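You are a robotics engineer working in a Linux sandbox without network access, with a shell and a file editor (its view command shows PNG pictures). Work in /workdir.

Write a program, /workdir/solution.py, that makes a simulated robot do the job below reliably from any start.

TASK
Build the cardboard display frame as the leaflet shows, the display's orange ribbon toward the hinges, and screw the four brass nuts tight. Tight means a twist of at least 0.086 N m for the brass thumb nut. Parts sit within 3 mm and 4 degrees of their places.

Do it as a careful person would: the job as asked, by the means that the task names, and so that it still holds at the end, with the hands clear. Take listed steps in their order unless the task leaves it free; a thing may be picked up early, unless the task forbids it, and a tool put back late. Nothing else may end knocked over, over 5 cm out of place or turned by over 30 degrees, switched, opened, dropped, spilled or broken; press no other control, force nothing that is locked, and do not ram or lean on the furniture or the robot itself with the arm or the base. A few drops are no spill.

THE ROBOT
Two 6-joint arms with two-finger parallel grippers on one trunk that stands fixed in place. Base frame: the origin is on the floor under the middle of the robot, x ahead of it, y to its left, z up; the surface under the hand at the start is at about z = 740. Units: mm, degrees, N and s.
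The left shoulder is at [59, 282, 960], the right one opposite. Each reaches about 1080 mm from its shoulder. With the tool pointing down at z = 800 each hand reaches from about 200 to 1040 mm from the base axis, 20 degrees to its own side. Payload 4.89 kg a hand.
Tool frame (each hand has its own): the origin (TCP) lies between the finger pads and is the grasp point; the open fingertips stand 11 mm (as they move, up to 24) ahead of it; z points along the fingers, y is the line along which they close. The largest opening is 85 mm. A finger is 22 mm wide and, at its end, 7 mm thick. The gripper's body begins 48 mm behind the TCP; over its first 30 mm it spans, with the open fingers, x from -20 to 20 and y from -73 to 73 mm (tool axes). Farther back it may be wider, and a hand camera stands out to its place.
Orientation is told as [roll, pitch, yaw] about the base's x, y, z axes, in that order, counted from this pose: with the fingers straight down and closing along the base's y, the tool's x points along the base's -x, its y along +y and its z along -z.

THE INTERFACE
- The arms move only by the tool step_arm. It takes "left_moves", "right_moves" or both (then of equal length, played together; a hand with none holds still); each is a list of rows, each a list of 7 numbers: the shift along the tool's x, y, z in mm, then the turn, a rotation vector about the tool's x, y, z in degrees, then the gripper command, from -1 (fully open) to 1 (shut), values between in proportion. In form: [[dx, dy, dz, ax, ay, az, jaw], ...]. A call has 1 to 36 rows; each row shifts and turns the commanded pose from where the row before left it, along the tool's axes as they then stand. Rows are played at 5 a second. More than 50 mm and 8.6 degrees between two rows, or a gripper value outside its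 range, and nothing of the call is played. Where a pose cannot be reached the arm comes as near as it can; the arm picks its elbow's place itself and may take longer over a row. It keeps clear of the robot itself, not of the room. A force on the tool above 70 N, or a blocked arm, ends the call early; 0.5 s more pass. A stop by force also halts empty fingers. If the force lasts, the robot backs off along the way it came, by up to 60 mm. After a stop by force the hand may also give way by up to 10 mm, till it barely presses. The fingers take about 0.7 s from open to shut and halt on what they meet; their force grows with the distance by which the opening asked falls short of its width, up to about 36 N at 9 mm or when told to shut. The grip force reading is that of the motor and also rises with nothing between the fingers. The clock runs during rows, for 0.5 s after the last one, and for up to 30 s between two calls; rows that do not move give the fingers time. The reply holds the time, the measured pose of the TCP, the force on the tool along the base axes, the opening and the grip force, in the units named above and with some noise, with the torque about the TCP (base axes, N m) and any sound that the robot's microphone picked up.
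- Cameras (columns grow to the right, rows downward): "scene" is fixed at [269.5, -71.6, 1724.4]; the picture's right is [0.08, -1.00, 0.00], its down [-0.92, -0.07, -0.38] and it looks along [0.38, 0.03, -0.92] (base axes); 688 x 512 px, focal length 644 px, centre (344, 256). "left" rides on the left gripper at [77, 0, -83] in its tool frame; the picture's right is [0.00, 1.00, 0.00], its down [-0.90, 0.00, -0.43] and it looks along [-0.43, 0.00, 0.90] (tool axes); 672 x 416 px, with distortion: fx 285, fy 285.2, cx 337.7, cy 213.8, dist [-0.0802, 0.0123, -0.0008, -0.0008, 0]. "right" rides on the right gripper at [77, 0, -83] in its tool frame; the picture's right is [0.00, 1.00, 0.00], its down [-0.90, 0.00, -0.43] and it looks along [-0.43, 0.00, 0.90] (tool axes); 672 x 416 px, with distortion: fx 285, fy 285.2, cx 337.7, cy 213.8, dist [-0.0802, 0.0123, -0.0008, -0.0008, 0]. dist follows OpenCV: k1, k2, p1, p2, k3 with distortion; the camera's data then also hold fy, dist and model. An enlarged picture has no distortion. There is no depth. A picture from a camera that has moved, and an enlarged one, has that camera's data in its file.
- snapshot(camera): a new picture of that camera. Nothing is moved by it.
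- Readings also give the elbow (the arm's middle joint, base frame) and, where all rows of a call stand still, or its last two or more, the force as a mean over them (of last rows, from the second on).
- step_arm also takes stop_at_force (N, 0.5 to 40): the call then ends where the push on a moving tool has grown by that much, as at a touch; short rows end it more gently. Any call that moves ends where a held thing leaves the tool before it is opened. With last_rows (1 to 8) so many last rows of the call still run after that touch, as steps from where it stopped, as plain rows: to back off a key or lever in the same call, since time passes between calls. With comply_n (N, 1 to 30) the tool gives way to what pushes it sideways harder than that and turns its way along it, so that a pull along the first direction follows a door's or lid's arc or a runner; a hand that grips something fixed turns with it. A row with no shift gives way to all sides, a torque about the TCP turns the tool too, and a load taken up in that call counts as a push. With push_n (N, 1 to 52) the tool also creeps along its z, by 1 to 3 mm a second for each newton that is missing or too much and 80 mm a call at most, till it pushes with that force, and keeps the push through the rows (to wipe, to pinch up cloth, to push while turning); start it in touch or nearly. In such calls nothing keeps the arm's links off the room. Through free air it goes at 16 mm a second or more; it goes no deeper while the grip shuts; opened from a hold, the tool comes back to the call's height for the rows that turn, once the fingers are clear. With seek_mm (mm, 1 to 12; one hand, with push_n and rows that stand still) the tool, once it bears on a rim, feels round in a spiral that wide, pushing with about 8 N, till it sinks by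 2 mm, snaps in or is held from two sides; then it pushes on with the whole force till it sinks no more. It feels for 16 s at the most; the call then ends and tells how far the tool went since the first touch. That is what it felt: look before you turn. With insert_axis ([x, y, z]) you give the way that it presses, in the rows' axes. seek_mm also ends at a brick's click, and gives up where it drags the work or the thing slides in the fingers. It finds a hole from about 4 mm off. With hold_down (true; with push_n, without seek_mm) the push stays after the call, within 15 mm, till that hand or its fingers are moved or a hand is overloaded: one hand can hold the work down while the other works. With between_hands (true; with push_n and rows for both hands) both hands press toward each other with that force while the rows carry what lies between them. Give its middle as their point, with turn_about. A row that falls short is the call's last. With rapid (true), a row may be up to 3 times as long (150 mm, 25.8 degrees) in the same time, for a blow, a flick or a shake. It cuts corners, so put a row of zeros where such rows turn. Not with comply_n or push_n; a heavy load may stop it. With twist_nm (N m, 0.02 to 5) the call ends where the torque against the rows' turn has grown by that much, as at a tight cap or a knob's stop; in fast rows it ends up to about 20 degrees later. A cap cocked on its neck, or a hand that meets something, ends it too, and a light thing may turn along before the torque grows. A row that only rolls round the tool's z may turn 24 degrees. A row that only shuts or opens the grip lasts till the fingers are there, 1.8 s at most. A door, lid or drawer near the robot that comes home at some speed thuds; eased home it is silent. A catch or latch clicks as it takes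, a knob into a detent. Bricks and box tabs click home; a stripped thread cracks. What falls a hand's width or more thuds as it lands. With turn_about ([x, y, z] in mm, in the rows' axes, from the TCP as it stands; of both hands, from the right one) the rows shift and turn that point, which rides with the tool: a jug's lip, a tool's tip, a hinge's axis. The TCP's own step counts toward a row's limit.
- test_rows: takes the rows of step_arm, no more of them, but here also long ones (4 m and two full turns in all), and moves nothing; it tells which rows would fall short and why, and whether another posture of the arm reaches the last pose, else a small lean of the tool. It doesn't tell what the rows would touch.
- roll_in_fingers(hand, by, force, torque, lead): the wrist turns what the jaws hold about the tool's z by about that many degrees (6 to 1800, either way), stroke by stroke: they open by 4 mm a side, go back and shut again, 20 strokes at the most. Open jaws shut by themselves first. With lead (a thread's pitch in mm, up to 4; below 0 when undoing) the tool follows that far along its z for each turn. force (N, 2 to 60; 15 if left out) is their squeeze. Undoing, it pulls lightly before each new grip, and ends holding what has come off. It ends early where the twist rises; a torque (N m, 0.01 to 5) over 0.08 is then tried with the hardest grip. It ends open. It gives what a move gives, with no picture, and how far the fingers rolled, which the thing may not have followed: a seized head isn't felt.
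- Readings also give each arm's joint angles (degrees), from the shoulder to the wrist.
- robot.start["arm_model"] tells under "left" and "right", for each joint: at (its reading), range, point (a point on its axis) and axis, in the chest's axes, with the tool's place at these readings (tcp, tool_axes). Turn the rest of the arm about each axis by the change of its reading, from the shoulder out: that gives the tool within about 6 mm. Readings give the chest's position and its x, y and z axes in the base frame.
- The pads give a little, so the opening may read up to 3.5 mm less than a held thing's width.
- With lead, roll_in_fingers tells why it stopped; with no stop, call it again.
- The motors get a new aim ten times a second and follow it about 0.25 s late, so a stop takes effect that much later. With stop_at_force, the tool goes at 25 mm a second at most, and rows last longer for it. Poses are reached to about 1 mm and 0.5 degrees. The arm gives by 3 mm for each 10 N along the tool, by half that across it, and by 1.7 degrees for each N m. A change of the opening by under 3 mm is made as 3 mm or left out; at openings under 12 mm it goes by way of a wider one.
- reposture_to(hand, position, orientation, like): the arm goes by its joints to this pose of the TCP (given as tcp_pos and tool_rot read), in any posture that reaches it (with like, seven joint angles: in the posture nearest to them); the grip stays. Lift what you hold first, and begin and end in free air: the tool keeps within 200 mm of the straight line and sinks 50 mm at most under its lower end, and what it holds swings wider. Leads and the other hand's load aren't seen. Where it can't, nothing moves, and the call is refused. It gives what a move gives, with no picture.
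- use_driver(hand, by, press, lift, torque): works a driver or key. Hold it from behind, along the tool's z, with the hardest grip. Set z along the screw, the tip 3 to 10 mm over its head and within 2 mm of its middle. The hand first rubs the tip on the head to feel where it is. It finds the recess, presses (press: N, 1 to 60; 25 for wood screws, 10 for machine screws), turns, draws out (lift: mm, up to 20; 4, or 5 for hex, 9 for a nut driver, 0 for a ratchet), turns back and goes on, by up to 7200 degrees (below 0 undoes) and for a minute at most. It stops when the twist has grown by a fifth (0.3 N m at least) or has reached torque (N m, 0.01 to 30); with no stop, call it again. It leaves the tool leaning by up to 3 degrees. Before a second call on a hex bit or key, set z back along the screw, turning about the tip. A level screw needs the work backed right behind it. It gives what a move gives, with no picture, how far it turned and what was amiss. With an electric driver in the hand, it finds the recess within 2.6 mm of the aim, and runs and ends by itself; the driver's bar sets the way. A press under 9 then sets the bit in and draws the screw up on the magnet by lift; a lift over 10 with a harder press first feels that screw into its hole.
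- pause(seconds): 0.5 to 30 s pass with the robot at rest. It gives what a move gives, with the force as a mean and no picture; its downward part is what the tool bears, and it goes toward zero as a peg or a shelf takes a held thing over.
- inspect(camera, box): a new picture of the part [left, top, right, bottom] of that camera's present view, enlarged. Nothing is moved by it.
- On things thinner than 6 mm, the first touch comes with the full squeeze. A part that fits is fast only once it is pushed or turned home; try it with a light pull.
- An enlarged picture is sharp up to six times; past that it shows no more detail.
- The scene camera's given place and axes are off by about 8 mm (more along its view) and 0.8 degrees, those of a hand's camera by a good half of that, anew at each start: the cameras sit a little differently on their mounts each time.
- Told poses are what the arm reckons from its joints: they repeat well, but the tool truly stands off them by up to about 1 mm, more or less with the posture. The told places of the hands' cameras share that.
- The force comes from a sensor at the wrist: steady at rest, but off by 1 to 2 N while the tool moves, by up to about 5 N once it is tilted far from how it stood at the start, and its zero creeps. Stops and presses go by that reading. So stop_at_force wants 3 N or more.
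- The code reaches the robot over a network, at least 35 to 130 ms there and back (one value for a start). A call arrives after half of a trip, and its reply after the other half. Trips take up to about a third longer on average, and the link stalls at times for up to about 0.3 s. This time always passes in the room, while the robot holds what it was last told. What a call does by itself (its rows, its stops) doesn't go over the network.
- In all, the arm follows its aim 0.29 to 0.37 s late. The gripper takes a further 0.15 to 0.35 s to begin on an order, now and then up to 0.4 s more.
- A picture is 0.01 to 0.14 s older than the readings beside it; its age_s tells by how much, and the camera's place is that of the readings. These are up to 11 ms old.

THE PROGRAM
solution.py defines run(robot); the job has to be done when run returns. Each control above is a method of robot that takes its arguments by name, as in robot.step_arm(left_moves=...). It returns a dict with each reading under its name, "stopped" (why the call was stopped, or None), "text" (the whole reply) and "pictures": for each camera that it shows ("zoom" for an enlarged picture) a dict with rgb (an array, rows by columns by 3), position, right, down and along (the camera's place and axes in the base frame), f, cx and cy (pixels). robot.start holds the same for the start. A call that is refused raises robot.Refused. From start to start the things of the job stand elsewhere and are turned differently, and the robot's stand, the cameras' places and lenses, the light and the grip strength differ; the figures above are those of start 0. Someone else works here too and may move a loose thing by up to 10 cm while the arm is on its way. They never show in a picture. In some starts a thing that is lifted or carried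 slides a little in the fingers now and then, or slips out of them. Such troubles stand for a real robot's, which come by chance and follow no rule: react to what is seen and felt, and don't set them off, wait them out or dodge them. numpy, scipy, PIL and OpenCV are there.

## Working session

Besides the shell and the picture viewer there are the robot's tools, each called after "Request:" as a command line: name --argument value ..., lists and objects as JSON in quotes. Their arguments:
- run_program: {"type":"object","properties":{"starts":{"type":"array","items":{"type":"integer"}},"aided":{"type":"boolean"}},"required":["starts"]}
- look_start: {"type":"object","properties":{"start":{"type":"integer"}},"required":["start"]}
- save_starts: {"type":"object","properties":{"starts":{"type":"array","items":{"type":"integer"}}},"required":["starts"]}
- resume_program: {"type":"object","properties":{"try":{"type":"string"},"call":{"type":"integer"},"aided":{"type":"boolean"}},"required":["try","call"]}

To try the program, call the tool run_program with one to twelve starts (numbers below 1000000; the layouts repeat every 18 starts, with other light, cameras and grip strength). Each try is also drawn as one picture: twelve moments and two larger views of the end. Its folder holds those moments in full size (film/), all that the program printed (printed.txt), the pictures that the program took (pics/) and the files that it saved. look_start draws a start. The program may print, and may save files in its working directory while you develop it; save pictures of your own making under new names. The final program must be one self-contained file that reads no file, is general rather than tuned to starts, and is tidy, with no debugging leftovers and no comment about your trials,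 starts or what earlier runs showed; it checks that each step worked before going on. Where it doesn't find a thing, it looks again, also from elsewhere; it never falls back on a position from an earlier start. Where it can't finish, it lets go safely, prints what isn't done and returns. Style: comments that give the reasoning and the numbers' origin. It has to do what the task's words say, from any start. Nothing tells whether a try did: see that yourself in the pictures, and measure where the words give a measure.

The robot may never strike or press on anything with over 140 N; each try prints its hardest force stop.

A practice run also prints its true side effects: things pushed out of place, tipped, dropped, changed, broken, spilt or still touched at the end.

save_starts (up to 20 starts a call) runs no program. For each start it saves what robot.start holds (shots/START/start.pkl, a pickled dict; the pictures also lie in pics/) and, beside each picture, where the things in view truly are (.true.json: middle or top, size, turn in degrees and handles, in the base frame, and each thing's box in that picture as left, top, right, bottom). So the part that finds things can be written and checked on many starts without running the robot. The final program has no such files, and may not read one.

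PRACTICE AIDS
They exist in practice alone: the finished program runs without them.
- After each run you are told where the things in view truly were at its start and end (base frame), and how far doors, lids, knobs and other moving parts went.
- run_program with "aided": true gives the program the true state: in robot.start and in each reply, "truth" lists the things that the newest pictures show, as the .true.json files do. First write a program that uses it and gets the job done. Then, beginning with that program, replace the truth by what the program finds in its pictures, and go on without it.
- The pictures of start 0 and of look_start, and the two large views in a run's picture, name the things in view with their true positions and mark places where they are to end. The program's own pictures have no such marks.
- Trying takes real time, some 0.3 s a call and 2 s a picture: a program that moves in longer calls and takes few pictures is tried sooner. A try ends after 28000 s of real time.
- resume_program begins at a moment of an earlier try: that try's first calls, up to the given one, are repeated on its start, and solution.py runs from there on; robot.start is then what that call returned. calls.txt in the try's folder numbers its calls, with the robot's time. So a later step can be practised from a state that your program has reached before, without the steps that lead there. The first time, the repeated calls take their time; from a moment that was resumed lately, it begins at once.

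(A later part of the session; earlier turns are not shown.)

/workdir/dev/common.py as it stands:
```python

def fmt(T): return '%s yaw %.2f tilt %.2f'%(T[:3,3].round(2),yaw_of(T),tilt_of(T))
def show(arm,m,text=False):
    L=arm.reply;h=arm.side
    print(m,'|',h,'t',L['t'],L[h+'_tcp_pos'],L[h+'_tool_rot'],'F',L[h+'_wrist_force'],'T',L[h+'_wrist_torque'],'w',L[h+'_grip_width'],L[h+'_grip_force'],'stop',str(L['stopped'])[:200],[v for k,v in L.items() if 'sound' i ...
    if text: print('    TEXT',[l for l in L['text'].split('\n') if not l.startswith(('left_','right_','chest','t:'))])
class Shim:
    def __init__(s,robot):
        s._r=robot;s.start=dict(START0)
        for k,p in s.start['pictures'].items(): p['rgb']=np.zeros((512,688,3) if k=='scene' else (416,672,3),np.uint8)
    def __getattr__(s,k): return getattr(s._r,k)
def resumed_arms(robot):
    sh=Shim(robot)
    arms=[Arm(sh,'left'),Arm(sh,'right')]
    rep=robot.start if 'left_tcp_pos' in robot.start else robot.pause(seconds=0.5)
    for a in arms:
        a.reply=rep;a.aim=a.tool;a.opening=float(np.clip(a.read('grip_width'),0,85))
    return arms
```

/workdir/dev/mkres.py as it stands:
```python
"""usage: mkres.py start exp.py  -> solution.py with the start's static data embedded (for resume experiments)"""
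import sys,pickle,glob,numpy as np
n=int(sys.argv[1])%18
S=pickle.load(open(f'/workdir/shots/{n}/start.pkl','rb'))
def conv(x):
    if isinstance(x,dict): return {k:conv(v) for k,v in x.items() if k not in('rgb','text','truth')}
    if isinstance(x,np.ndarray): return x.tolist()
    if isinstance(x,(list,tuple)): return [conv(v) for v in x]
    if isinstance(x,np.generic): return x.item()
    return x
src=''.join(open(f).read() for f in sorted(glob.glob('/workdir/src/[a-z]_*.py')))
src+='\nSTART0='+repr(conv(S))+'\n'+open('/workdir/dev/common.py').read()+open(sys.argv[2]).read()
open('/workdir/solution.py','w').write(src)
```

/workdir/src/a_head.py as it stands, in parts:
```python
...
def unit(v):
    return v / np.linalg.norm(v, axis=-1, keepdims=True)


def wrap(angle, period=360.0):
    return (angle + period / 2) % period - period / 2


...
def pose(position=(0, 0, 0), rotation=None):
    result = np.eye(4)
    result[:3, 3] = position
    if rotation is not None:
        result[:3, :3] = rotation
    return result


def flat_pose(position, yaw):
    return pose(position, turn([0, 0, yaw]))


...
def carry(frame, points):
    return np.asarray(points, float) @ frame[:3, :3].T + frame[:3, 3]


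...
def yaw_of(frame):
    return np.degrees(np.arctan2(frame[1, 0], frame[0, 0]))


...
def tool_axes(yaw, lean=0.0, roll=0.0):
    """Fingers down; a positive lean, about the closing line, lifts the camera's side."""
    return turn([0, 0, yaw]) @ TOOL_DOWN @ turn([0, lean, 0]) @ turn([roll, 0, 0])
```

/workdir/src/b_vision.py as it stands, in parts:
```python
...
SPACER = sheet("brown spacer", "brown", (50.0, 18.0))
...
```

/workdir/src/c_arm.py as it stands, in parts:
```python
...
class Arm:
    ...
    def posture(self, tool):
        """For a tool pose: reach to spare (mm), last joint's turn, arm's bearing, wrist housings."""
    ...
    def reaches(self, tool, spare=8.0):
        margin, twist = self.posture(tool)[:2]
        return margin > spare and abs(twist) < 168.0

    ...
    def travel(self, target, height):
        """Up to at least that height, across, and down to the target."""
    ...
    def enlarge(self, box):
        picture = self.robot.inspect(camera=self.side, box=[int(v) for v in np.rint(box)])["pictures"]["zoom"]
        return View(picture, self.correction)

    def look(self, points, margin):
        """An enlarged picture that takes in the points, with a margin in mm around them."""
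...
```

View /workdir/view/a.png

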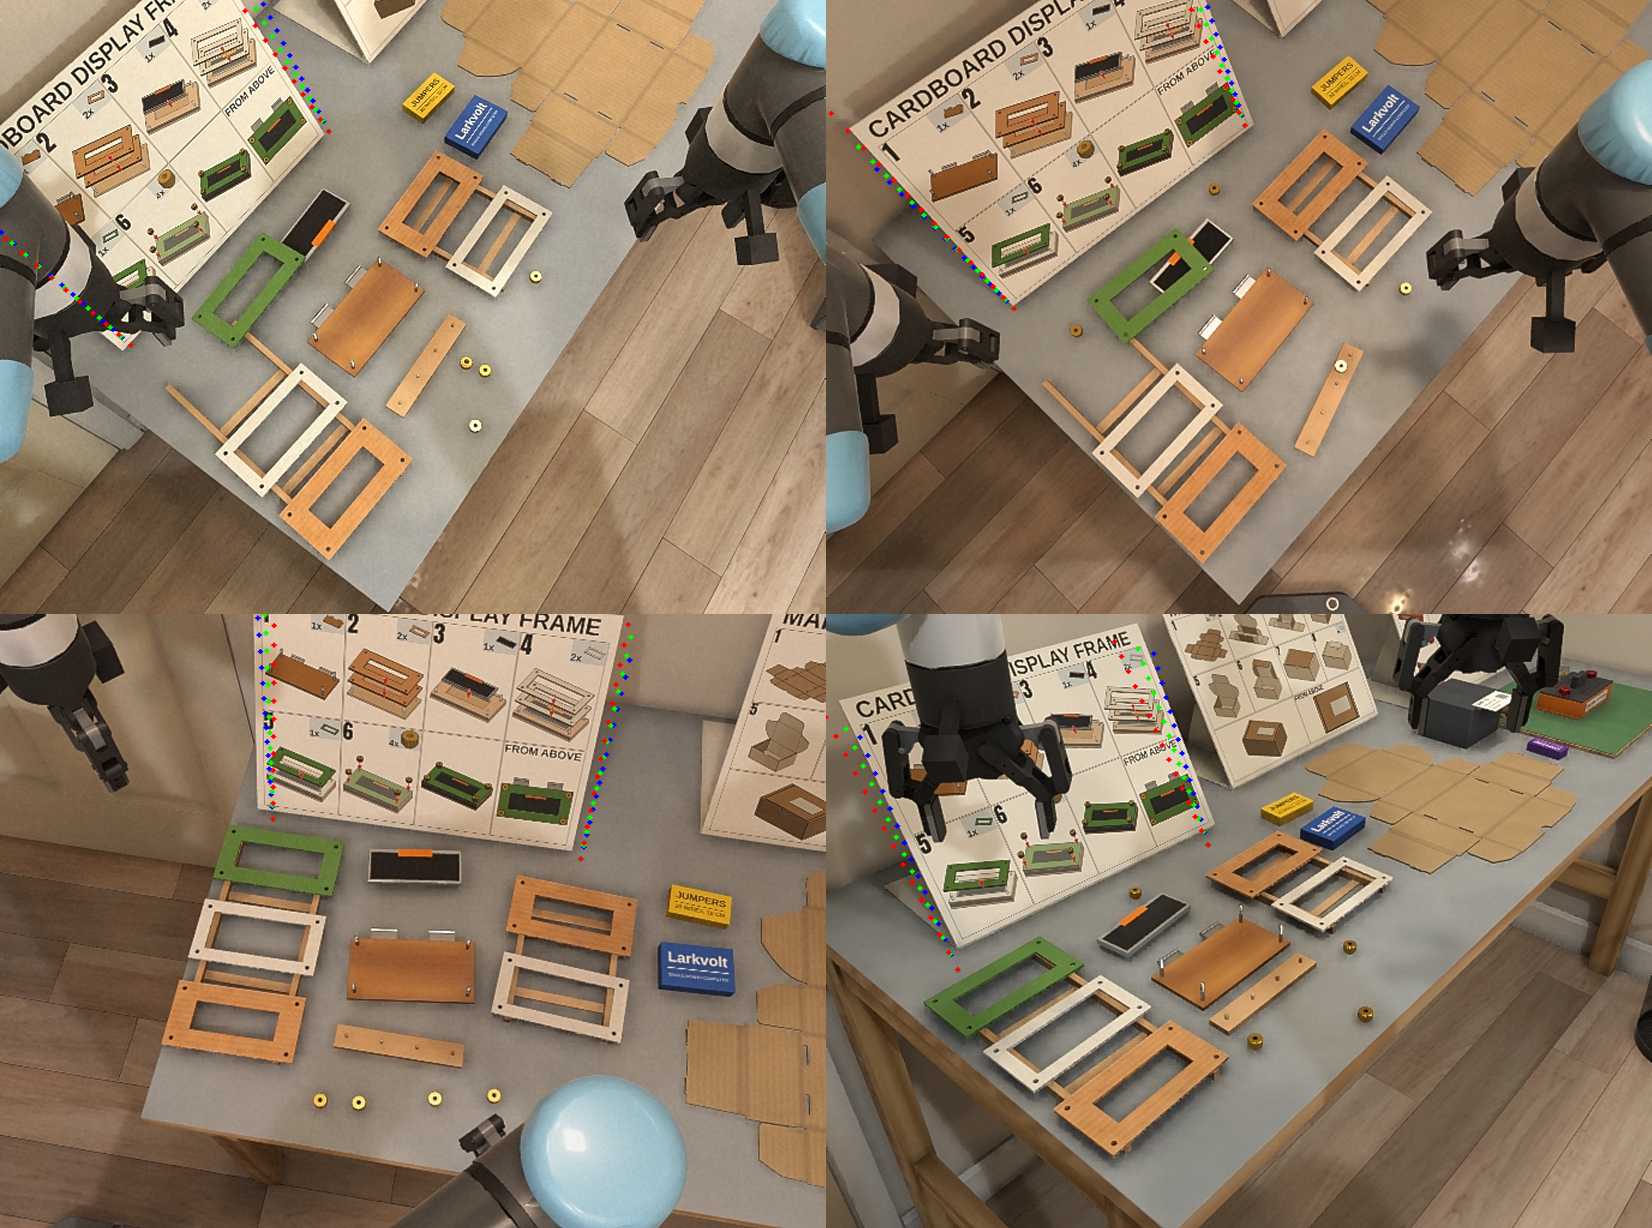

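```bash
cd /workdir; grep -E "=====|studs|held|err|insert|open|final" runs/006_start4/printed.txt | cut -c1-200
```

```text
===== brown spacer
studs 0.9 [623.78 -70.89 746.51] yaw -43.77 tilt 0.01  vs top [-0.54 -0.05  0.71] yaw -0.00 tilt 0.01
   held 0.87 [ 0.46 -0.84  7.24] yaw -179.91 tilt 179.65 one view [ 0.4  -0.78  7.32] yaw -179.90 tilt 179.50
   held 0.94 [ 0.49 -0.86  7.21] yaw -179.83 tilt 179.60 one view [ 0.47 -0.93  7.18] yaw -179.78 tilt 179.56
   err [ 0.3  -0.47 30.07] yaw 0.00 tilt 0.07
insert | right t 44.1 [624.8, -70.9, 761.7] [0.4, 0.1, -43.6] F [0.0, 0.1, 1.0] T [-0.01, -0.01, 0.01] w 78.0 18.4 stop None []
   err [0.73 0.74 3.62] yaw 0.02 tilt 0.31
open | right t 46.1 [624.8, -70.9, 761.7] [0.4, 0.1, -43.6] F [-0.2, 0.2, 1.3] T [-0.02, -0.04, 0.01] w 85.2 0.0 stop None []
   final [ 0.93  0.57 -0.89] yaw -0.02 tilt 0.42
===== brown spacer
studs 0.92 [624.17 -71.15 746.3 ] yaw -43.73 tilt 0.01  vs top [-0.52 -0.23  0.58] yaw 0.04 tilt 0.01
   held 0.86 [ 0.78 -0.85  8.65] yaw -179.92 tilt 179.56 one view [ 0.74 -0.9   8.68] yaw -179.86 tilt 179.63
   held 0.93 [ 0.82 -0.87  8.58] yaw -179.91 tilt 179.58 one view [ 0.81 -0.93  8.58] yaw -179.82 tilt 179.66
   err [ 0.23 -0.32 26.04] yaw 0.03 tilt 0.27
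insert | right t 67.9 [624.7, -70.9, 766.4] [-0.3, 0.6, -43.6] F [0.6, 0.1, 0.3] T [-0.02, 0.09, 0.0] w 78.0 32.2 stop None []
   err [0.03 0.68 2.95] yaw 0.00 tilt 0.22
open | right t 69.9 [624.7, -70.9, 766.4] [-0.3, 0.6, -43.6] F [0.4, 0.1, 0.9] T [-0.01, 0.06, -0.01] w 85.2 0.0 stop None []
   final [ 0.09  0.33 -1.07] yaw -0.03 tilt 0.45
===== display
studs 0.91 [624.24 -71.21 746.32] yaw -43.73 tilt 0.01  vs top [-0.15 -0.21  1.11] yaw 0.05 tilt 0.01
   held 0.72 [ 1.2  -1.32 16.13] yaw 179.67 tilt 179.52 one view [ 1.2  -1.32 16.13] yaw 179.67 tilt 179.52
   held 0.67 [ 1.12 -1.38 16.32] yaw 179.61 tilt 179.32 one view [ 1.12 -1.38 16.32] yaw 179.61 tilt 179.32
   err [ 0.31 -0.37 12.38] yaw -0.07 tilt 0.35
insert | right t 89.5 [626.6, -71.4, 781.9] [-0.3, 0.4, -44.2] F [-1.3, -0.8, 4.2] T [-0.01, -0.12, -0.01] w 47.9 18.5 stop None []
   err [1.49 0.32 2.01] yaw 0.04 tilt 1.24
open | right t 91.8 [626.6, -71.4, 781.9] [-0.3, 0.4, -44.2] F [-0.2, 0.0, 0.6] T [-0.01, -0.01, -0.01] w 60.4 0.0 stop None []
   final [ 0.57 -0.01 -1.77] yaw -0.04 tilt 0.34
===== white frame
studs 0.89 [624.22 -71.16 746.23] yaw -43.73 tilt 0.00  vs top [-0.4  -0.16  1.04] yaw -0.10 tilt 0.00
   held 0.96 [ 0.16 -0.86  8.62] yaw -179.69 tilt 179.76 one view [ 0.11 -0.84  8.59] yaw -179.64 tilt 179.67
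   held 0.95 [ 0.12 -0.86  8.74] yaw -179.66 tilt 179.70 one view [ 0.15 -0.87  8.67] yaw -179.62 tilt 179.59
   err [-0.09  0.44 21.93] yaw 0.09 tilt 0.29
insert | right t 109.4 [624.7, -70.6, 782.2] [0.0, 0.4, -43.4] F [0.1, -0.9, 0.6] T [0.07, 0.07, 0.03] w 78.0 17.4 stop stopped in row 7 (right hand): the force []
   err [ 0.43  0.74 15.15] yaw 0.01 tilt 0.33
open | right t 111.3 [625.0, -69.7, 782.3] [0.0, 0.3, -43.4] F [0.4, -0.4, 1.0] T [0.06, 0.06, 0.01] w 85.2 0.1 stop None []
   final [ 0.45  0.81 -0.9 ] yaw -0.11 tilt 0.05
===== white frame
studs 0.92 [624.32 -70.82 745.97] yaw -43.71 tilt 0.00  vs top [-0.36 -0.39  0.5 ] yaw 0.10 tilt 0.00
   held 0.94 [ 1.06 -0.95  7.5 ] yaw 179.96 tilt 179.30 one view [ 1.08 -0.93  7.53] yaw 179.96 tilt 179.21
   held 0.98 [ 1.01 -0.8   7.63] yaw 179.98 tilt 179.27 one view [ 1.01 -0.86  7.5 ] yaw 179.94 tilt 179.25
   err [ 0.2   0.22 17.69] yaw -0.07 tilt 0.25
insert | right t 132.8 [625.7, -71.0, 781.3] [0.7, -0.1, -43.8] F [-0.5, 0.1, 1.2] T [-0.06, 0.0, 0.01] w 78.0 17.9 stop stopped in row 8 (right hand): the force []
   err [ 0.61  0.91 11.9 ] yaw -0.08 tilt 0.20
open | right t 134.7 [625.7, -71.0, 781.4] [0.7, -0.1, -43.8] F [-0.1, 0.4, 0.5] T [-0.05, 0.0, 0.01] w 85.2 0.1 stop None []
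   final [ 0.3   0.03 -1.79] yaw -0.22 tilt 0.55
===== green bezel
studs 0.89 [624.25 -70.84 745.96] yaw -43.73 tilt 0.00  vs top [-0.23  0.32  1.67] yaw 0.17 tilt 0.00
   held 0.86 [-0.66 -0.95  7.65] yaw -179.61 tilt 179.92 one view [-0.73 -1.    7.72] yaw -179.54 tilt 179.94
   held 0.88 [-0.7  -0.85  7.61] yaw -179.57 tilt 179.91 one view [-0.76 -0.81  7.62] yaw -179.60 tilt 179.84
   err [-0.26 -0.32 13.63] yaw 0.20 tilt 0.15
insert | right t 153.2 [623.8, -69.6, 776.5] [0.2, 0.0, -43.1] F [-0.4, -0.5, 1.2] T [0.07, -0.06, 0.01] w 78.0 17.6 stop None []
   err [0.29 0.81 2.77] yaw 0.30 tilt 0.21
open | right t 155.2 [623.8, -69.7, 776.7] [-0.1, 0.5, -43.1] F [-0.4, 0.2, 0.7] T [-0.03, -0.05, 0.01] w 85.2 0.0 stop None []
   final [ 0.3   0.41 -1.53] yaw 0.34 tilt 0.02
studs 0.77 [624.63 -70.82 746.55] yaw -43.72 tilt 0.00  vs top [-0.23 -0.22  2.47] yaw -0.35 tilt 0.00
```

```bash
cd /workdir; cat > dev/e10.py <<'EOF'
import json
def run(robot):
    L,R=Arm(robot,'left'),Arm(robot,'right')
    log=[]
    def note(kind,**k): log.append(dict(kind=kind,**k))
    L.travel(pose([380,450,1000],tool_axes(0)),1000);R.travel(pose([380,-450,1000],tool_axes(0)),1000)
    T=robot.snapshot(camera='scene')['truth'];note('snap')
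    for j in range(3):
        for i in range(3):
            x,y=i*221,j*165
            robot.inspect(camera='scene',box=[x,y,x+246,y+182]);note('tile')
    def tr(k,z): return [flat_pose([*t['centre'][:2],t['centre'][2]+z],t['yaw']) for t in T if t['name'][:3]==k]
    plate=tr('oak',-10)[0]@pose([0,-8,0]);py=yaw_of(plate)
    def best(p): return max((L,R),key=lambda a:a.posture(pose(p,tool_axes(0)))[0]+(60 if a is R else 0))
    jobs={L:[],R:[]}
    for k,n in enumerate(tr('bra',0)): jobs[best(n[:3,3])].append(('nut',k,n))
    for k,z in (('dis',7),('gre',2)):
        for f in tr(k,z): jobs[best(f[:3,3])].append((k,0,f))
    jobs[R].append(('oak',0,plate))
    for arm in (R,L):
        sheet=max(tr('bro',2)+tr('whi',2),key=lambda f:-abs(arm.posture(pose(f[:3,3],tool_axes(0)))[0]-300))
        b=arm.posture(pose(sheet[:3,3],tool_axes(0)))[2]
        sh=[t['name'] for t in T if abs(t['centre'][0]-sheet[0,3])<1 and abs(t['centre'][1]-sheet[1,3])<1 and 'sheet' in t['name'] and 'rest' not in t['name']][0]
        if arm is R:
          for dy,h,lean,roll,dx in [(0,150,0,0,0),(-120,150,0,0,70),(-120,45,0,0,0),(0,45,0,0,0),(120,45,0,0,0),(120,150,0,0,-70),(30,100,25,0,0),(0,100,0,22,0)]:
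            ax=tool_axes(b+dy,lean,roll)
            P=pose(sheet[:3,3]-h*ax[:,2]+dx*ax[:,1],ax)
            if not arm.reaches(P): print('skip cal',dy,h);continue
            arm.travel(P,790);arm.look(carry(sheet,SPACER.corners),18);note('cal',side=arm.side,part=sh,frame=sheet.tolist())
        for kind,k,f in jobs[arm]:
            p=f[:3,3];b=arm.posture(pose(p,tool_axes(0)))[2]
            if kind=='nut':
                for dy in ((120,0,-120) if k%2 else (-120,0,120)):
                    P=pose(p+[0,0,65],tool_axes(b+dy))
                    if not arm.reaches(P): P=pose(p+[0,0,65]+30*unit((arm.base-p)*[1,1,0]),tool_axes(b+dy))
                    if not arm.reaches(P): print('skip nut',k,dy);continue
                    arm.travel(P,810);arm.look([p],22);note('nut',side=arm.side,k=k,frame=f.tolist())
            else:
                yaw=b+wrap(yaw_of(f)-b,180)
                P=pose(p+[0,0,110],tool_axes(yaw))
                if not arm.reaches(P): print('skip',kind);continue
                arm.travel(P,830);arm.look(carry(f,SPACER.corners),30);note(kind,side=arm.side,frame=f.tolist())
        if arm is R:
            for dy in (90,-90):
                arm.travel(pose(plate[:3,3]+[0,0,270],tool_axes(py+dy)),900)
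                for box in ([0,0,346,214],[326,0,672,214],[0,130,346,344],[326,130,672,344]):
                    arm.enlarge(box);note('high',side=arm.side)
        arm.travel(pose([380,450 if arm is L else -450,1000],tool_axes(0)),900)
    json.dump(dict(log=log,truth=T,mounts={a.side:a.mount.tolist() for a in (L,R)}),open('log.json','w'))
EOF
python dev/mkres.py 4 dev/e10.py
```

```text
(no output)
```

Request:
run_program --starts '[18,19,20,21,23,27,28,29,30,32,33,35]' --aided true

```text
start 18: the program ran to its end; ended at 100 s after 72 calls; force stops 0; side effects: none; picture: runs/014_start18/film.png
truly, at the start (base frame, mm): oak back plate middle [609.0, 59.0, 756.0], turned -46.0 degrees; brown spacer sheet middle [417.0, 120.0, 754.0], turned -44.0 degrees; brown spacer sheet middle [837.0, 38.0, 754.0], turned -41.0 degrees; white frame sheet middle [767.0, -47.0, 754.0], turned -42.0 degrees; white frame sheet middle [495.0, 198.0, 754.0], turned -44.0 degrees; green bezel sheet middle [651.0, 231.0, 751.0], turned -35.0 degrees; display panel middle [627.0, -181.0, 747.0], turned 171.0 degrees; brass thumb nut middle [540.0, 353.0, 746.0], turned 153.0 degrees; brass thumb nut middle [526.0, -104.0, 746.0], turned 105.0 degrees; brass thumb nut middle [669.0, -103.0, 746.0], turned -126.0 degrees; brass thumb nut middle [737.0, 123.0, 746.0], turned -85.0 degrees; sheet rest middle [495.0, 198.0, 746.0], turned -45.0 degrees; frame leaflet middle [865.0, 291.0, 873.0], turned -44.0 degrees; peg strip middle [552.0, -7.0, 747.0], turned -45.0 degrees; sheet rest middle [802.0, -5.0, 746.0], turned -40.0 degrees
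truly, at the end (base frame, mm): oak back plate middle [609.0, 59.0, 756.0], turned -46.0 degrees; brown spacer sheet middle [417.0, 120.0, 754.0], turned -44.0 degrees; brown spacer sheet middle [837.0, 38.0, 754.0], turned -41.0 degrees; white frame sheet middle [767.0, -47.0, 754.0], turned -42.0 degrees; white frame sheet middle [495.0, 198.0, 754.0], turned -44.0 degrees; green bezel sheet middle [651.0, 231.0, 751.0], turned -35.0 degrees; display panel middle [627.0, -181.0, 747.0], turned 171.0 degrees; brass thumb nut middle [540.0, 353.0, 746.0], turned 153.0 degrees; brass thumb nut middle [526.0, -104.0, 746.0], turned 105.0 degrees; brass thumb nut middle [669.0, -103.0, 746.0], turned -126.0 degrees; brass thumb nut middle [737.0, 123.0, 746.0], turned -85.0 degrees; sheet rest middle [495.0, 198.0, 746.0], turned -45.0 degrees
truly, parts that move: mailer left inner wall turns from 90 (shut) to 0 (open) degrees: 0 at the start, 0 to 0 on the way, 0 at the end; mailer left wall top turns from 90 (shut) to 0 (open) degrees: 0 at the start, 0 to 0 on the way, 0 at the end; mailer left front ear turns from 90 (shut) to 0 (open) degrees: -0 at the start, -0 to -0 on the way, -0 at the end

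start 19: the program ran to its end; ended at 96 s after 69 calls; force stops 0; side effects: none; picture: runs/014_start19/film.png
truly, at the start (base frame, mm): oak back plate middle [665.0, 36.0, 756.0], turned -28.0 degrees; brown spacer sheet middle [453.0, 85.0, 754.0], turned -44.0 degrees; brown spacer sheet middle [781.0, -123.0, 754.0], turned -39.0 degrees; white frame sheet middle [713.0, -210.0, 754.0], turned -40.0 degrees; white frame sheet middle [530.0, 163.0, 754.0], turned -44.0 degrees; green bezel sheet middle [608.0, 240.0, 754.0], turned -45.0 degrees; display panel middle [855.0, 46.0, 747.0], turned 139.0 degrees; brass thumb nut middle [735.0, 103.0, 746.0], turned 146.0 degrees; brass thumb nut middle [578.0, -82.0, 746.0], turned 42.0 degrees; brass thumb nut middle [521.0, -76.0, 746.0], turned -151.0 degrees; brass thumb nut middle [726.0, 165.0, 746.0], turned -103.0 degrees; frame leaflet middle [885.0, 243.0, 873.0], turned -42.0 degrees; sheet rest middle [747.0, -166.0, 746.0], turned -38.0 degrees; peg strip middle [587.0, -42.0, 747.0], turned -45.0 degrees; sheet rest middle [530.0, 163.0, 746.0], turned -45.0 degrees; mailer left inner wall middle [874.0, -273.0, 741.0], turned to 0.0 degrees (shut 90.0, open 0.0)
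truly, at the end (base frame, mm): oak back plate middle [665.0, 36.0, 756.0], turned -28.0 degrees; brown spacer sheet middle [453.0, 85.0, 754.0], turned -44.0 degrees; brown spacer sheet middle [781.0, -123.0, 754.0], turned -39.0 degrees; white frame sheet middle [713.0, -210.0, 754.0], turned -40.0 degrees; white frame sheet middle [530.0, 163.0, 754.0], turned -44.0 degrees; green bezel sheet middle [608.0, 240.0, 754.0], turned -45.0 degrees; display panel middle [855.0, 46.0, 747.0], turned 139.0 degrees; brass thumb nut middle [735.0, 103.0, 746.0], turned 146.0 degrees; brass thumb nut middle [578.0, -82.0, 746.0], turned 42.0 degrees; brass thumb nut middle [521.0, -76.0, 746.0], turned -151.0 degrees; brass thumb nut middle [726.0, 165.0, 746.0], turned -103.0 degrees; sheet rest middle [530.0, 163.0, 746.0], turned -45.0 degrees
truly, parts that move: mailer left inner wall turns from 90 (shut) to 0 (open) degrees: 0 at the start, 0 to 0 on the way, 0 at the end; mailer left front ear turns from 90 (shut) to 0 (open) degrees: -0 at the start, -0 to -0 on the way, -0 at the end
skip dis

start 20: the program ran to its end; ended at 109 s after 78 calls; force stops 0; side effects: none; picture: runs/014_start20/film.png
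truly, at the start (base frame, mm): oak back plate middle [665.0, -120.0, 756.0], turned -43.0 degrees; brown spacer sheet middle [461.0, -44.0, 754.0], turned -47.0 degrees; brown spacer sheet middle [849.0, -206.0, 754.0], turned -41.0 degrees; white frame sheet middle [778.0, -291.0, 754.0], turned -42.0 degrees; white frame sheet middle [544.0, 28.0, 754.0], turned -48.0 degrees; green bezel sheet middle [627.0, 101.0, 754.0], turned -48.0 degrees; display panel middle [749.0, -6.0, 747.0], turned -19.0 degrees; brass thumb nut middle [634.0, -223.0, 754.0], turned 126.0 degrees; brass thumb nut middle [636.0, -323.0, 746.0], turned -16.0 degrees; brass thumb nut middle [651.0, -287.0, 746.0], turned -31.0 degrees; brass thumb nut middle [491.0, -187.0, 746.0], turned -136.0 degrees; sheet rest middle [544.0, 28.0, 746.0], turned -49.0 degrees; peg strip middle [575.0, -185.0, 747.0], turned -40.0 degrees; frame leaflet middle [886.0, 104.0, 873.0], turned -47.0 degrees; sheet rest middle [814.0, -248.0, 746.0], turned -40.0 degrees; mailer left inner wall middle [874.0, -414.0, 741.0], turned to 0.0 degrees (shut 90.0, open 0.0)
truly, at the end (base frame, mm): oak back plate middle [665.0, -120.0, 756.0], turned -43.0 degrees; brown spacer sheet middle [461.0, -44.0, 754.0], turned -47.0 degrees; brown spacer sheet middle [849.0, -206.0, 754.0], turned -41.0 degrees; white frame sheet middle [778.0, -291.0, 754.0], turned -42.0 degrees; white frame sheet middle [544.0, 28.0, 754.0], turned -48.0 degrees; green bezel sheet middle [627.0, 101.0, 754.0], turned -48.0 degrees; display panel middle [749.0, -6.0, 747.0], turned -19.0 degrees; brass thumb nut middle [634.0, -223.0, 754.0], turned 126.0 degrees; brass thumb nut middle [636.0, -323.0, 746.0], turned -16.0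 degrees; brass thumb nut middle [651.0, -287.0, 746.0], turned -31.0 degrees; brass thumb nut middle [491.0, -187.0, 746.0], turned -136.0 degrees; door middle [475.0, 758.0, 999.0], turned to 0.0 degrees (shut 0.0, open 100.0); peg strip middle [575.0, -185.0, 747.0], turned -40.0 degrees
truly, parts that move: mailer left inner wall turns from 90 (shut) to 0 (open) degrees: 0 at the start, 0 to 0 on the way, 0 at the end; door turns from 0 (shut) to 100 (open) degrees: 0 at the start, 0 to 0 on the way, 0 at the end; mailer left front ear turns from 90 (shut) to 0 (open) degrees: -0 at the start, -0 to -0 on the way, -0 at the end; mailer left wall top turns from 90 (shut) to 0 (open) degrees: 0 at the start, 0 to 0 on the way, 0 at the end

start 21: the program ran to its end; ended at 96 s after 71 calls; force stops 0; side effects: none; picture: runs/014_start21/film.png
truly, at the start (base frame, mm): oak back plate middle [721.0, 32.0, 756.0], turned -43.0 degrees; brown spacer sheet middle [523.0, 85.0, 754.0], turned -44.0 degrees; brown spacer sheet middle [902.0, -60.0, 754.0], turned -46.0 degrees; white frame sheet middle [824.0, -138.0, 754.0], turned -47.0 degrees; white frame sheet middle [601.0, 163.0, 754.0], turned -44.0 degrees; green bezel sheet middle [679.0, 240.0, 754.0], turned -45.0 degrees; display panel middle [797.0, 112.0, 747.0], turned -43.0 degrees; brass thumb nut middle [624.0, -90.0, 746.0], turned -107.0 degrees; brass thumb nut middle [921.0, 59.0, 746.0], turned -93.0 degrees; brass thumb nut middle [697.0, -148.0, 746.0], turned 146.0 degrees; brass thumb nut middle [678.0, -188.0, 746.0], turned -58.0 degrees; sheet rest middle [601.0, 163.0, 746.0], turned -45.0 degrees; peg strip middle [658.0, -42.0, 747.0], turned -45.0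 degrees
truly, at the end (base frame, mm): oak back plate middle [721.0, 32.0, 756.0], turned -43.0 degrees; brown spacer sheet middle [523.0, 85.0, 754.0], turned -44.0 degrees; brown spacer sheet middle [902.0, -60.0, 754.0], turned -46.0 degrees; white frame sheet middle [824.0, -138.0, 754.0], turned -47.0 degrees; white frame sheet middle [601.0, 163.0, 754.0], turned -44.0 degrees; green bezel sheet middle [679.0, 240.0, 754.0], turned -45.0 degrees; display panel middle [797.0, 112.0, 747.0], turned -43.0 degrees; brass thumb nut middle [624.0, -90.0, 746.0], turned -107.0 degrees; brass thumb nut middle [921.0, 59.0, 746.0], turned -93.0 degrees; brass thumb nut middle [697.0, -148.0, 746.0], turned 146.0 degrees; brass thumb nut middle [678.0, -188.0, 746.0], turned -58.0 degrees; sheet rest middle [601.0, 163.0, 746.0], turned -45.0 degrees
truly, parts that move: mailer left inner wall turns from 90 (shut) to 0 (open) degrees: 0 at the start, 0 to 0 on the way, 0 at the end; mailer left wall top turns from 90 (shut) to 0 (open) degrees: 0 at the start, 0 to 0 on the way, 0 at the end
skip nut 1 120
skip nut 1 0
skip nut 1 -120

start 23: the program ran to its end; ended at 107 s after 80 calls; force stops 0; side effects: none; picture: runs/014_start23/film.png
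truly, at the start (base frame, mm): oak back plate middle [661.0, 52.0, 756.0], turned -45.0 degrees; brown spacer sheet middle [453.0, 85.0, 754.0], turned -44.0 degrees; brown spacer sheet middle [831.0, -60.0, 754.0], turned -46.0 degrees; white frame sheet middle [753.0, -138.0, 754.0], turned -47.0 degrees; white frame sheet middle [530.0, 163.0, 754.0], turned -44.0 degrees; green bezel sheet middle [608.0, 240.0, 754.0], turned -45.0 degrees; display panel middle [753.0, 109.0, 747.0], turned -36.0 degrees; brass thumb nut middle [369.0, 75.0, 746.0], turned -40.0 degrees; brass thumb nut middle [663.0, -208.0, 746.0], turned -57.0 degrees; brass thumb nut middle [633.0, -114.0, 748.0], turned -98.0 degrees; brass thumb nut middle [914.0, -43.0, 746.0], turned -109.0 degrees; peg strip middle [587.0, -42.0, 747.0], turned -45.0 degrees; sheet rest middle [530.0, 163.0, 746.0], turned -45.0 degrees; frame leaflet middle [889.0, 249.0, 873.0], turned -43.0 degrees; sheet rest middle [792.0, -99.0, 746.0], turned -45.0 degrees
truly, at the end (base frame, mm): oak back plate middle [661.0, 52.0, 756.0], turned -45.0 degrees; brown spacer sheet middle [453.0, 85.0, 754.0], turned -44.0 degrees; brown spacer sheet middle [831.0, -60.0, 754.0], turned -46.0 degrees; white frame sheet middle [753.0, -138.0, 754.0], turned -47.0 degrees; white frame sheet middle [530.0, 163.0, 754.0], turned -44.0 degrees; green bezel sheet middle [608.0, 240.0, 754.0], turned -45.0 degrees; display panel middle [753.0, 109.0, 747.0], turned -36.0 degrees; brass thumb nut middle [369.0, 75.0, 746.0], turned -40.0 degrees; brass thumb nut middle [663.0, -208.0, 746.0], turned -57.0 degrees; brass thumb nut middle [633.0, -114.0, 748.0], turned -98.0 degrees; brass thumb nut middle [914.0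, -43.0, 746.0], turned -109.0 degrees; sheet rest middle [530.0, 163.0, 746.0], turned -45.0 degrees
truly, parts that move: mailer left inner wall turns from 90 (shut) to 0 (open) degrees: 0 at the start, 0 to 0 on the way, 0 at the end; mailer left wall top turns from 90 (shut) to 0 (open) degrees: 0 at the start, 0 to 0 on the way, 0 at the end; mailer left front ear turns from 90 (shut) to 0 (open) degrees: -0 at the start, -0 to -0 on the way, -0 at the end; mailer left lid wing turns from 90 (shut) to 0 (open) degrees: 0 at the start, 0 to 0 on the way, 0 at the end

start 27: the program ran to its end; ended at 101 s after 78 calls; force stops 0; side effects: none; picture: runs/014_start27/film.png
truly, at the start (base frame, mm): oak back plate middle [693.0, 137.0, 756.0], turned -36.0 degrees; brown spacer sheet middle [457.0, 163.0, 754.0], turned -44.0 degrees; brown spacer sheet middle [854.0, 38.0, 754.0], turned -44.0 degrees; white frame sheet middle [780.0, -43.0, 754.0], turned -45.0 degrees; white frame sheet middle [535.0, 241.0, 754.0], turned -44.0 degrees; green bezel sheet middle [692.0, 305.0, 753.0], turned -42.0 degrees; display panel middle [773.0, 224.0, 747.0], turned -39.0 degrees; brass thumb nut middle [663.0, -36.0, 746.0], turned 137.0 degrees; brass thumb nut middle [695.0, -81.0, 746.0], turned 115.0 degrees; brass thumb nut middle [613.0, -28.0, 746.0], turned -48.0 degrees; brass thumb nut middle [545.0, 30.0, 746.0], turned 164.0 degrees; sheet rest middle [535.0, 241.0, 746.0], turned -45.0 degrees; sheet rest middle [817.0, -3.0, 746.0], turned -43.0 degrees; peg strip middle [622.0, 64.0, 747.0], turned -45.0 degrees; mailer left inner wall middle [909.0, -167.0, 741.0], turned to 0.0 degrees (shut 90.0, open 0.0); mailer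 left front ear middle [904.0, -284.0, 741.0], turned to -0.0 degrees (shut 90.0, open 0.0)
truly, at the end (base frame, mm): oak back plate middle [693.0, 137.0, 756.0], turned -36.0 degrees; brown spacer sheet middle [457.0, 163.0, 754.0], turned -44.0 degrees; brown spacer sheet middle [854.0, 38.0, 754.0], turned -44.0 degrees; white frame sheet middle [780.0, -43.0, 754.0], turned -45.0 degrees; white frame sheet middle [535.0, 241.0, 754.0], turned -44.0 degrees; green bezel sheet middle [692.0, 305.0, 753.0], turned -42.0 degrees; display panel middle [773.0, 224.0, 747.0], turned -39.0 degrees; brass thumb nut middle [663.0, -36.0, 746.0], turned 137.0 degrees; brass thumb nut middle [695.0, -81.0, 746.0], turned 115.0 degrees; brass thumb nut middle [613.0, -28.0, 746.0], turned -48.0 degrees; brass thumb nut middle [545.0, 30.0, 746.0], turned 164.0 degrees; sheet rest middle [535.0, 241.0, 746.0], turned -45.0 degrees
truly, parts that move: mailer left inner wall turns from 90 (shut) to 0 (open) degrees: 0 at the start, 0 to 0 on the way, 0 at the end; mailer left front ear turns from 90 (shut) to 0 (open) degrees: -0 at the start, -0 to -0 on the way, -0 at the end; mailer left wall top turns from 90 (shut) to 0 (open) degrees: 0 at the start, 0 to 0 on the way, 0 at the end

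start 28: the program ran to its end; ended at 98 s after 77 calls; force stops 0; side effects: none; picture: runs/014_start28/film.png
truly, at the start (base frame, mm): oak back plate middle [730.0, 30.0, 756.0], turned -45.0 degrees; brown spacer sheet middle [539.0, 88.0, 754.0], turned -44.0 degrees; brown spacer sheet middle [890.0, -83.0, 754.0], turned -52.0 degrees; white frame sheet middle [804.0, -152.0, 754.0], turned -53.0 degrees; white frame sheet middle [617.0, 166.0, 754.0], turned -44.0 degrees; green bezel sheet middle [746.0, 186.0, 754.0], turned 145.0 degrees; display panel middle [806.0, 106.0, 747.0], turned -42.0 degrees; brass thumb nut middle [910.0, 45.0, 746.0], turned -15.0 degrees; brass thumb nut middle [564.0, -30.0, 746.0], turned -43.0 degrees; brass thumb nut middle [617.0, -108.0, 746.0], turned 40.0 degrees; brass thumb nut middle [601.0, -64.0, 746.0], turned 83.0 degrees; sheet rest middle [617.0, 166.0, 746.0], turned -45.0 degrees; peg strip middle [658.0, -42.0, 747.0], turned -45.0 degrees; frame leaflet middle [1008.0, 216.0, 873.0], turned -43.0 degrees; sheet rest middle [847.0, -118.0, 746.0], turned -51.0 degrees
truly, at the end (base frame, mm): oak back plate middle [730.0, 30.0, 756.0], turned -45.0 degrees; brown spacer sheet middle [539.0, 88.0, 754.0], turned -44.0 degrees; brown spacer sheet middle [890.0, -83.0, 754.0], turned -52.0 degrees; white frame sheet middle [804.0, -152.0, 754.0], turned -53.0 degrees; white frame sheet middle [617.0, 166.0, 754.0], turned -44.0 degrees; green bezel sheet middle [746.0, 186.0, 754.0], turned 145.0 degrees; display panel middle [806.0, 106.0, 747.0], turned -42.0 degrees; brass thumb nut middle [910.0, 45.0, 746.0], turned -15.0 degrees; brass thumb nut middle [564.0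, -30.0, 746.0], turned -43.0 degrees; brass thumb nut middle [617.0, -108.0, 746.0], turned 40.0 degrees; brass thumb nut middle [601.0, -64.0, 746.0], turned 83.0 degrees
truly, parts that move: mailer left inner wall turns from 90 (shut) to 0 (open) degrees: 0 at the start, 0 to 0 on the way, 0 at the end
skip nut 0 -120
skip nut 0 0
skip nut 0 120

start 29: the program ran to its end; ended at 106 s after 81 calls; force stops 0; side effects: none; picture: runs/014_start29/film.png
truly, at the start (base frame, mm): oak back plate middle [645.0, 102.0, 756.0], turned -41.0 degrees; brown spacer sheet middle [434.0, 147.0, 754.0], turned -44.0 degrees; brown spacer sheet middle [840.0, 10.0, 754.0], turned -44.0 degrees; white frame sheet middle [765.0, -70.0, 754.0], turned -45.0 degrees; white frame sheet middle [512.0, 224.0, 754.0], turned -45.0 degrees; green bezel sheet middle [702.0, 231.0, 755.0], turned -51.0 degrees; display panel middle [735.0, 177.0, 747.0], turned -42.0 degrees; brass thumb nut middle [645.0, 330.0, 746.0], turned 32.0 degrees; brass thumb nut middle [840.0, 143.0, 746.0], turned -45.0 degrees; brass thumb nut middle [582.0, -11.0, 754.0], turned 100.0 degrees; brass thumb nut middle [685.0, -107.0, 746.0], turned 40.0 degrees; frame leaflet middle [888.0, 309.0, 873.0], turned -52.0 degrees; sheet rest middle [512.0, 224.0, 746.0], turned -46.0 degrees; peg strip middle [543.0, 5.0, 747.0], turned -29.0 degrees; sheet rest middle [802.0, -30.0, 746.0], turned -43.0 degrees; mailer left inner wall middle [874.0, -202.0, 741.0], turned to 0.0 degrees (shut 90.0, open 0.0)
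truly, at the end (base frame, mm): oak back plate middle [645.0, 102.0, 756.0], turned -41.0 degrees; brown spacer sheet middle [434.0, 147.0, 754.0], turned -44.0 degrees; brown spacer sheet middle [840.0, 10.0, 754.0], turned -44.0 degrees; white frame sheet middle [765.0, -70.0, 754.0], turned -45.0 degrees; white frame sheet middle [512.0, 224.0, 754.0], turned -45.0 degrees; green bezel sheet middle [702.0, 231.0, 755.0], turned -51.0 degrees; display panel middle [735.0, 177.0, 747.0], turned -42.0 degrees; brass thumb nut middle [589.0, 282.0, 746.0], turned 47.0 degrees; brass thumb nut middle [840.0, 143.0, 746.0], turned -45.0 degrees; brass thumb nut middle [582.0, -11.0, 754.0], turned 100.0 degrees; brass thumb nut middle [685.0, -107.0, 746.0], turned 40.0 degrees; sheet rest middle [512.0, 224.0, 746.0], turned -46.0 degrees
truly, parts that move: mailer left inner wall turns from 90 (shut) to 0 (open) degrees: 0 at the start, 0 to 0 on the way, 0 at the end; mailer left front ear turns from 90 (shut) to 0 (open) degrees: -0 at the start, -0 to -0 on the way, -0 at the end; mailer left wall top turns from 90 (shut) to 0 (open) degrees: 0 at the start, 0 to 0 on the way, 0 at the end

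start 30: the program ran to its end; ended at 102 s after 74 calls; force stops 0; side effects: none; picture: runs/014_start30/film.png
truly, at the start (base frame, mm): oak back plate middle [656.0, 16.0, 756.0], turned -43.0 degrees; brown spacer sheet middle [474.0, 84.0, 754.0], turned -43.0 degrees; brown spacer sheet middle [873.0, 0.0, 754.0], turned -41.0 degrees; white frame sheet middle [803.0, -85.0, 754.0], turned -42.0 degrees; white frame sheet middle [551.0, 162.0, 754.0], turned -44.0 degrees; green bezel sheet middle [668.0, 215.0, 753.0], turned -36.0 degrees; display panel middle [735.0, 140.0, 747.0], turned -41.0 degrees; brass thumb nut middle [683.0, -210.0, 746.0], turned -168.0 degrees; brass thumb nut middle [764.0, -193.0, 746.0], turned 86.0 degrees; brass thumb nut middle [522.0, -117.0, 746.0], turned -45.0 degrees; brass thumb nut middle [661.0, -138.0, 746.0], turned 111.0 degrees; sheet rest middle [551.0, 162.0, 746.0], turned -45.0 degrees; frame leaflet middle [909.0, 242.0, 873.0], turned -46.0 degrees; mailer left front ear middle [869.0, -390.0, 741.0], turned to -0.0 degrees (shut 90.0, open 0.0); mailer left inner wall middle [874.0, -273.0, 741.0], turned to 0.0 degrees (shut 90.0, open 0.0); mailer left wall top middle [898.0, -297.0, 741.0], turned to 0.0 degrees (shut 90.0, open 0.0)
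truly, at the end (base frame, mm): oak back plate middle [656.0, 16.0, 756.0], turned -43.0 degrees; brown spacer sheet middle [474.0, 84.0, 754.0], turned -43.0 degrees; brown spacer sheet middle [873.0, 0.0, 754.0], turned -41.0 degrees; white frame sheet middle [803.0, -85.0, 754.0], turned -42.0 degrees; white frame sheet middle [551.0, 162.0, 754.0], turned -44.0 degrees; green bezel sheet middle [668.0, 215.0, 753.0], turned -36.0 degrees; display panel middle [735.0, 140.0, 747.0], turned -41.0 degrees; brass thumb nut middle [683.0, -210.0, 746.0], turned -168.0 degrees; brass thumb nut middle [764.0, -193.0, 746.0], turned 86.0 degrees; brass thumb nut middle [522.0, -117.0, 746.0], turned -45.0 degrees; brass thumb nut middle [661.0, -138.0, 746.0], turned 111.0 degrees; sheet rest middle [551.0, 162.0, 746.0], turned -45.0 degrees
truly, parts that move: mailer left front ear turns from 90 (shut) to 0 (open) degrees: -0 at the start, -0 to -0 on the way, -0 at the end; mailer left inner wall turns from 90 (shut) to 0 (open) degrees: 0 at the start, 0 to 0 on the way, 0 at the end; mailer left wall top turns from 90 (shut) to 0 (open) degrees: 0 at the start, 0 to 0 on the way, 0 at the end; mailer left outer wall turns from 90 (shut) to 0 (open) degrees: -0 at the start, -0 to -0 on the way, -0 at the end; mailer front wall turns from 90 (shut) to 0 (open) degrees: 0 at the start, 0 to 0 on the way, 0 at the end

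start 32: the program ran to its end; ended at 112 s after 79 calls; force stops 0; side effects: none; picture: runs/014_start32/film.png
truly, at the start (base frame, mm): oak back plate middle [655.0, -30.0, 756.0], turned -51.0 degrees; brown spacer sheet middle [435.0, 7.0, 754.0], turned -44.0 degrees; brown spacer sheet middle [821.0, -137.0, 754.0], turned -49.0 degrees; white frame sheet middle [739.0, -210.0, 754.0], turned -50.0 degrees; white frame sheet middle [513.0, 84.0, 754.0], turned -44.0 degrees; green bezel sheet middle [592.0, 161.0, 754.0], turned -45.0 degrees; display panel middle [737.0, 56.0, 747.0], turned 114.0 degrees; brass thumb nut middle [616.0, -148.0, 754.0], turned -151.0 degrees; brass thumb nut middle [843.0, -58.0, 746.0], turned -10.0 degrees; brass thumb nut middle [527.0, -182.0, 746.0], turned -36.0 degrees; brass thumb nut middle [614.0, -220.0, 746.0], turned -128.0 degrees; sheet rest middle [513.0, 84.0, 746.0], turned -45.0 degrees; peg strip middle [587.0, -113.0, 747.0], turned -45.0 degrees; sheet rest middle [780.0, -173.0, 746.0], turned -48.0 degrees; frame leaflet middle [955.0, 109.0, 873.0], turned -52.0 degrees; mailer left inner wall middle [874.0, -344.0, 741.0], turned to 0.0 degrees (shut 90.0, open 0.0)
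truly, at the end (base frame, mm): oak back plate middle [655.0, -30.0, 756.0], turned -51.0 degrees; brown spacer sheet middle [435.0, 7.0, 754.0], turned -44.0 degrees; brown spacer sheet middle [821.0, -137.0, 754.0], turned -49.0 degrees; white frame sheet middle [739.0, -210.0, 754.0], turned -50.0 degrees; white frame sheet middle [513.0, 84.0, 754.0], turned -44.0 degrees; green bezel sheet middle [592.0, 161.0, 754.0], turned -45.0 degrees; display panel middle [737.0, 56.0, 747.0], turned 114.0 degrees; brass thumb nut middle [616.0, -148.0, 754.0], turned -151.0 degrees; brass thumb nut middle [843.0, -58.0, 746.0], turned -10.0 degrees; brass thumb nut middle [527.0, -182.0, 746.0], turned -36.0 degrees; brass thumb nut middle [614.0, -220.0, 746.0], turned -128.0 degrees; door middle [475.0, 829.0, 999.0], turned to 0.0 degrees (shut 0.0, open 100.0)
truly, parts that move: mailer left inner wall turns from 90 (shut) to 0 (open) degrees: 0 at the start, 0 to 0 on the way, 0 at the end; door turns from 0 (shut) to 100 (open) degrees: 0 at the start, 0 to 0 on the way, 0 at the end; mailer left wall top turns from 90 (shut) to 0 (open) degrees: 0 at the start, 0 to 0 on the way, 0 at the end

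start 33: the program ran to its end; ended at 104 s after 76 calls; force stops 0; side effects: none; picture: runs/014_start33/film.png
truly, at the start (base frame, mm): oak back plate middle [745.0, 35.0, 756.0], turned -47.0 degrees; brown spacer sheet middle [519.0, 87.0, 754.0], turned -49.0 degrees; brown spacer sheet middle [890.0, -85.0, 754.0], turned -42.0 degrees; white frame sheet middle [817.0, -168.0, 754.0], turned -43.0 degrees; white frame sheet middle [605.0, 156.0, 754.0], turned -50.0 degrees; green bezel sheet middle [802.0, 180.0, 753.0], turned 135.0 degrees; display panel middle [880.0, 85.0, 747.0], turned 138.0 degrees; brass thumb nut middle [756.0, -205.0, 746.0], turned -118.0 degrees; brass thumb nut middle [568.0, -83.0, 746.0], turned 72.0 degrees; brass thumb nut middle [637.0, -110.0, 746.0], turned -112.0 degrees; brass thumb nut middle [652.0, -88.0, 746.0], turned -174.0 degrees; peg strip middle [659.0, -37.0, 747.0], turned -43.0 degrees; sheet rest middle [605.0, 156.0, 746.0], turned -51.0 degrees; sheet rest middle [853.0, -126.0, 746.0], turned -41.0 degrees
truly, at the end (base frame, mm): oak back plate middle [745.0, 35.0, 756.0], turned -47.0 degrees; brown spacer sheet middle [519.0, 87.0, 754.0], turned -49.0 degrees; brown spacer sheet middle [890.0, -85.0, 754.0], turned -42.0 degrees; white frame sheet middle [817.0, -168.0, 754.0], turned -43.0 degrees; white frame sheet middle [605.0, 156.0, 754.0], turned -50.0 degrees; green bezel sheet middle [802.0, 180.0, 753.0], turned 135.0 degrees; display panel middle [880.0, 85.0, 747.0], turned 138.0 degrees; brass thumb nut middle [756.0, -205.0, 746.0], turned -118.0 degrees; brass thumb nut middle [568.0, -83.0, 746.0], turned 72.0 degrees; brass thumb nut middle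 [637.0, -110.0, 746.0], turned -112.0 degrees; brass thumb nut middle [652.0, -88.0, 746.0], turned -174.0 degrees; sheet rest middle [605.0, 156.0, 746.0], turned -51.0 degrees
truly, parts that move: mailer left inner wall turns from 90 (shut) to 0 (open) degrees: 0 at the start, 0 to 0 on the way, 0 at the end; mailer left wall top turns from 90 (shut) to 0 (open) degrees: 0 at the start, 0 to 0 on the way, 0 at the end

start 35: the program ran to its end; ended at 111 s after 85 calls; force stops 0; side effects: none; picture: runs/014_start35/film.png
truly, at the start (base frame, mm): oak back plate middle [686.0, 42.0, 756.0], turned -44.0 degrees; brown spacer sheet middle [488.0, 120.0, 754.0], turned -43.0 degrees; brown spacer sheet middle [874.0, -31.0, 754.0], turned -44.0 degrees; white frame sheet middle [799.0, -111.0, 754.0], turned -45.0 degrees; white frame sheet middle [566.0, 198.0, 754.0], turned -44.0 degrees; green bezel sheet middle [643.0, 276.0, 754.0], turned -45.0 degrees; display panel middle [751.0, 128.0, 747.0], turned -38.0 degrees; brass thumb nut middle [823.0, 143.0, 746.0], turned -87.0 degrees; brass thumb nut middle [543.0, 10.0, 746.0], turned 136.0 degrees; brass thumb nut middle [576.0, -109.0, 746.0], turned 145.0 degrees; brass thumb nut middle [692.0, -113.0, 746.0], turned -139.0 degrees; sheet rest middle [566.0, 198.0, 746.0], turned -45.0 degrees; peg strip middle [622.0, -7.0, 747.0], turned -45.0 degrees; sheet rest middle [837.0, -71.0, 746.0], turned -43.0 degrees; mailer left inner wall middle [909.0, -237.0, 741.0], turned to 0.0 degrees (shut 90.0, open 0.0); mailer left wall top middle [933.0, -262.0, 741.0], turned to 0.0 degrees (shut 90.0, open 0.0)
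truly, at the end (base frame, mm): oak back plate middle [686.0, 42.0, 756.0], turned -44.0 degrees; brown spacer sheet middle [488.0, 120.0, 754.0], turned -43.0 degrees; brown spacer sheet middle [874.0, -31.0, 754.0], turned -44.0 degrees; white frame sheet middle [799.0, -111.0, 754.0], turned -45.0 degrees; white frame sheet middle [566.0, 198.0, 754.0], turned -44.0 degrees; green bezel sheet middle [643.0, 276.0, 754.0], turned -45.0 degrees; display panel middle [751.0, 128.0, 747.0], turned -38.0 degrees; brass thumb nut middle [823.0, 143.0, 746.0], turned -87.0 degrees; brass thumb nut middle [543.0, 10.0, 746.0], turned 136.0 degrees; brass thumb nut middle [576.0, -109.0, 746.0], turned 145.0 degrees; brass thumb nut middle [692.0, -113.0, 746.0], turned -139.0 degrees; sheet rest middle [566.0, 198.0, 746.0], turned -45.0 degrees
truly, parts that move: mailer left inner wall turns from 90 (shut) to 0 (open) degrees: 0 at the start, 0 to 0 on the way, 0 at the end; mailer left wall top turns from 90 (shut) to 0 (open) degrees: 0 at the start, 0 to 0 on the way, 0 at the end; mailer left front ear turns from 90 (shut) to 0 (open) degrees: -0 at the start, -0 to -0 on the way, -0 at the end
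```

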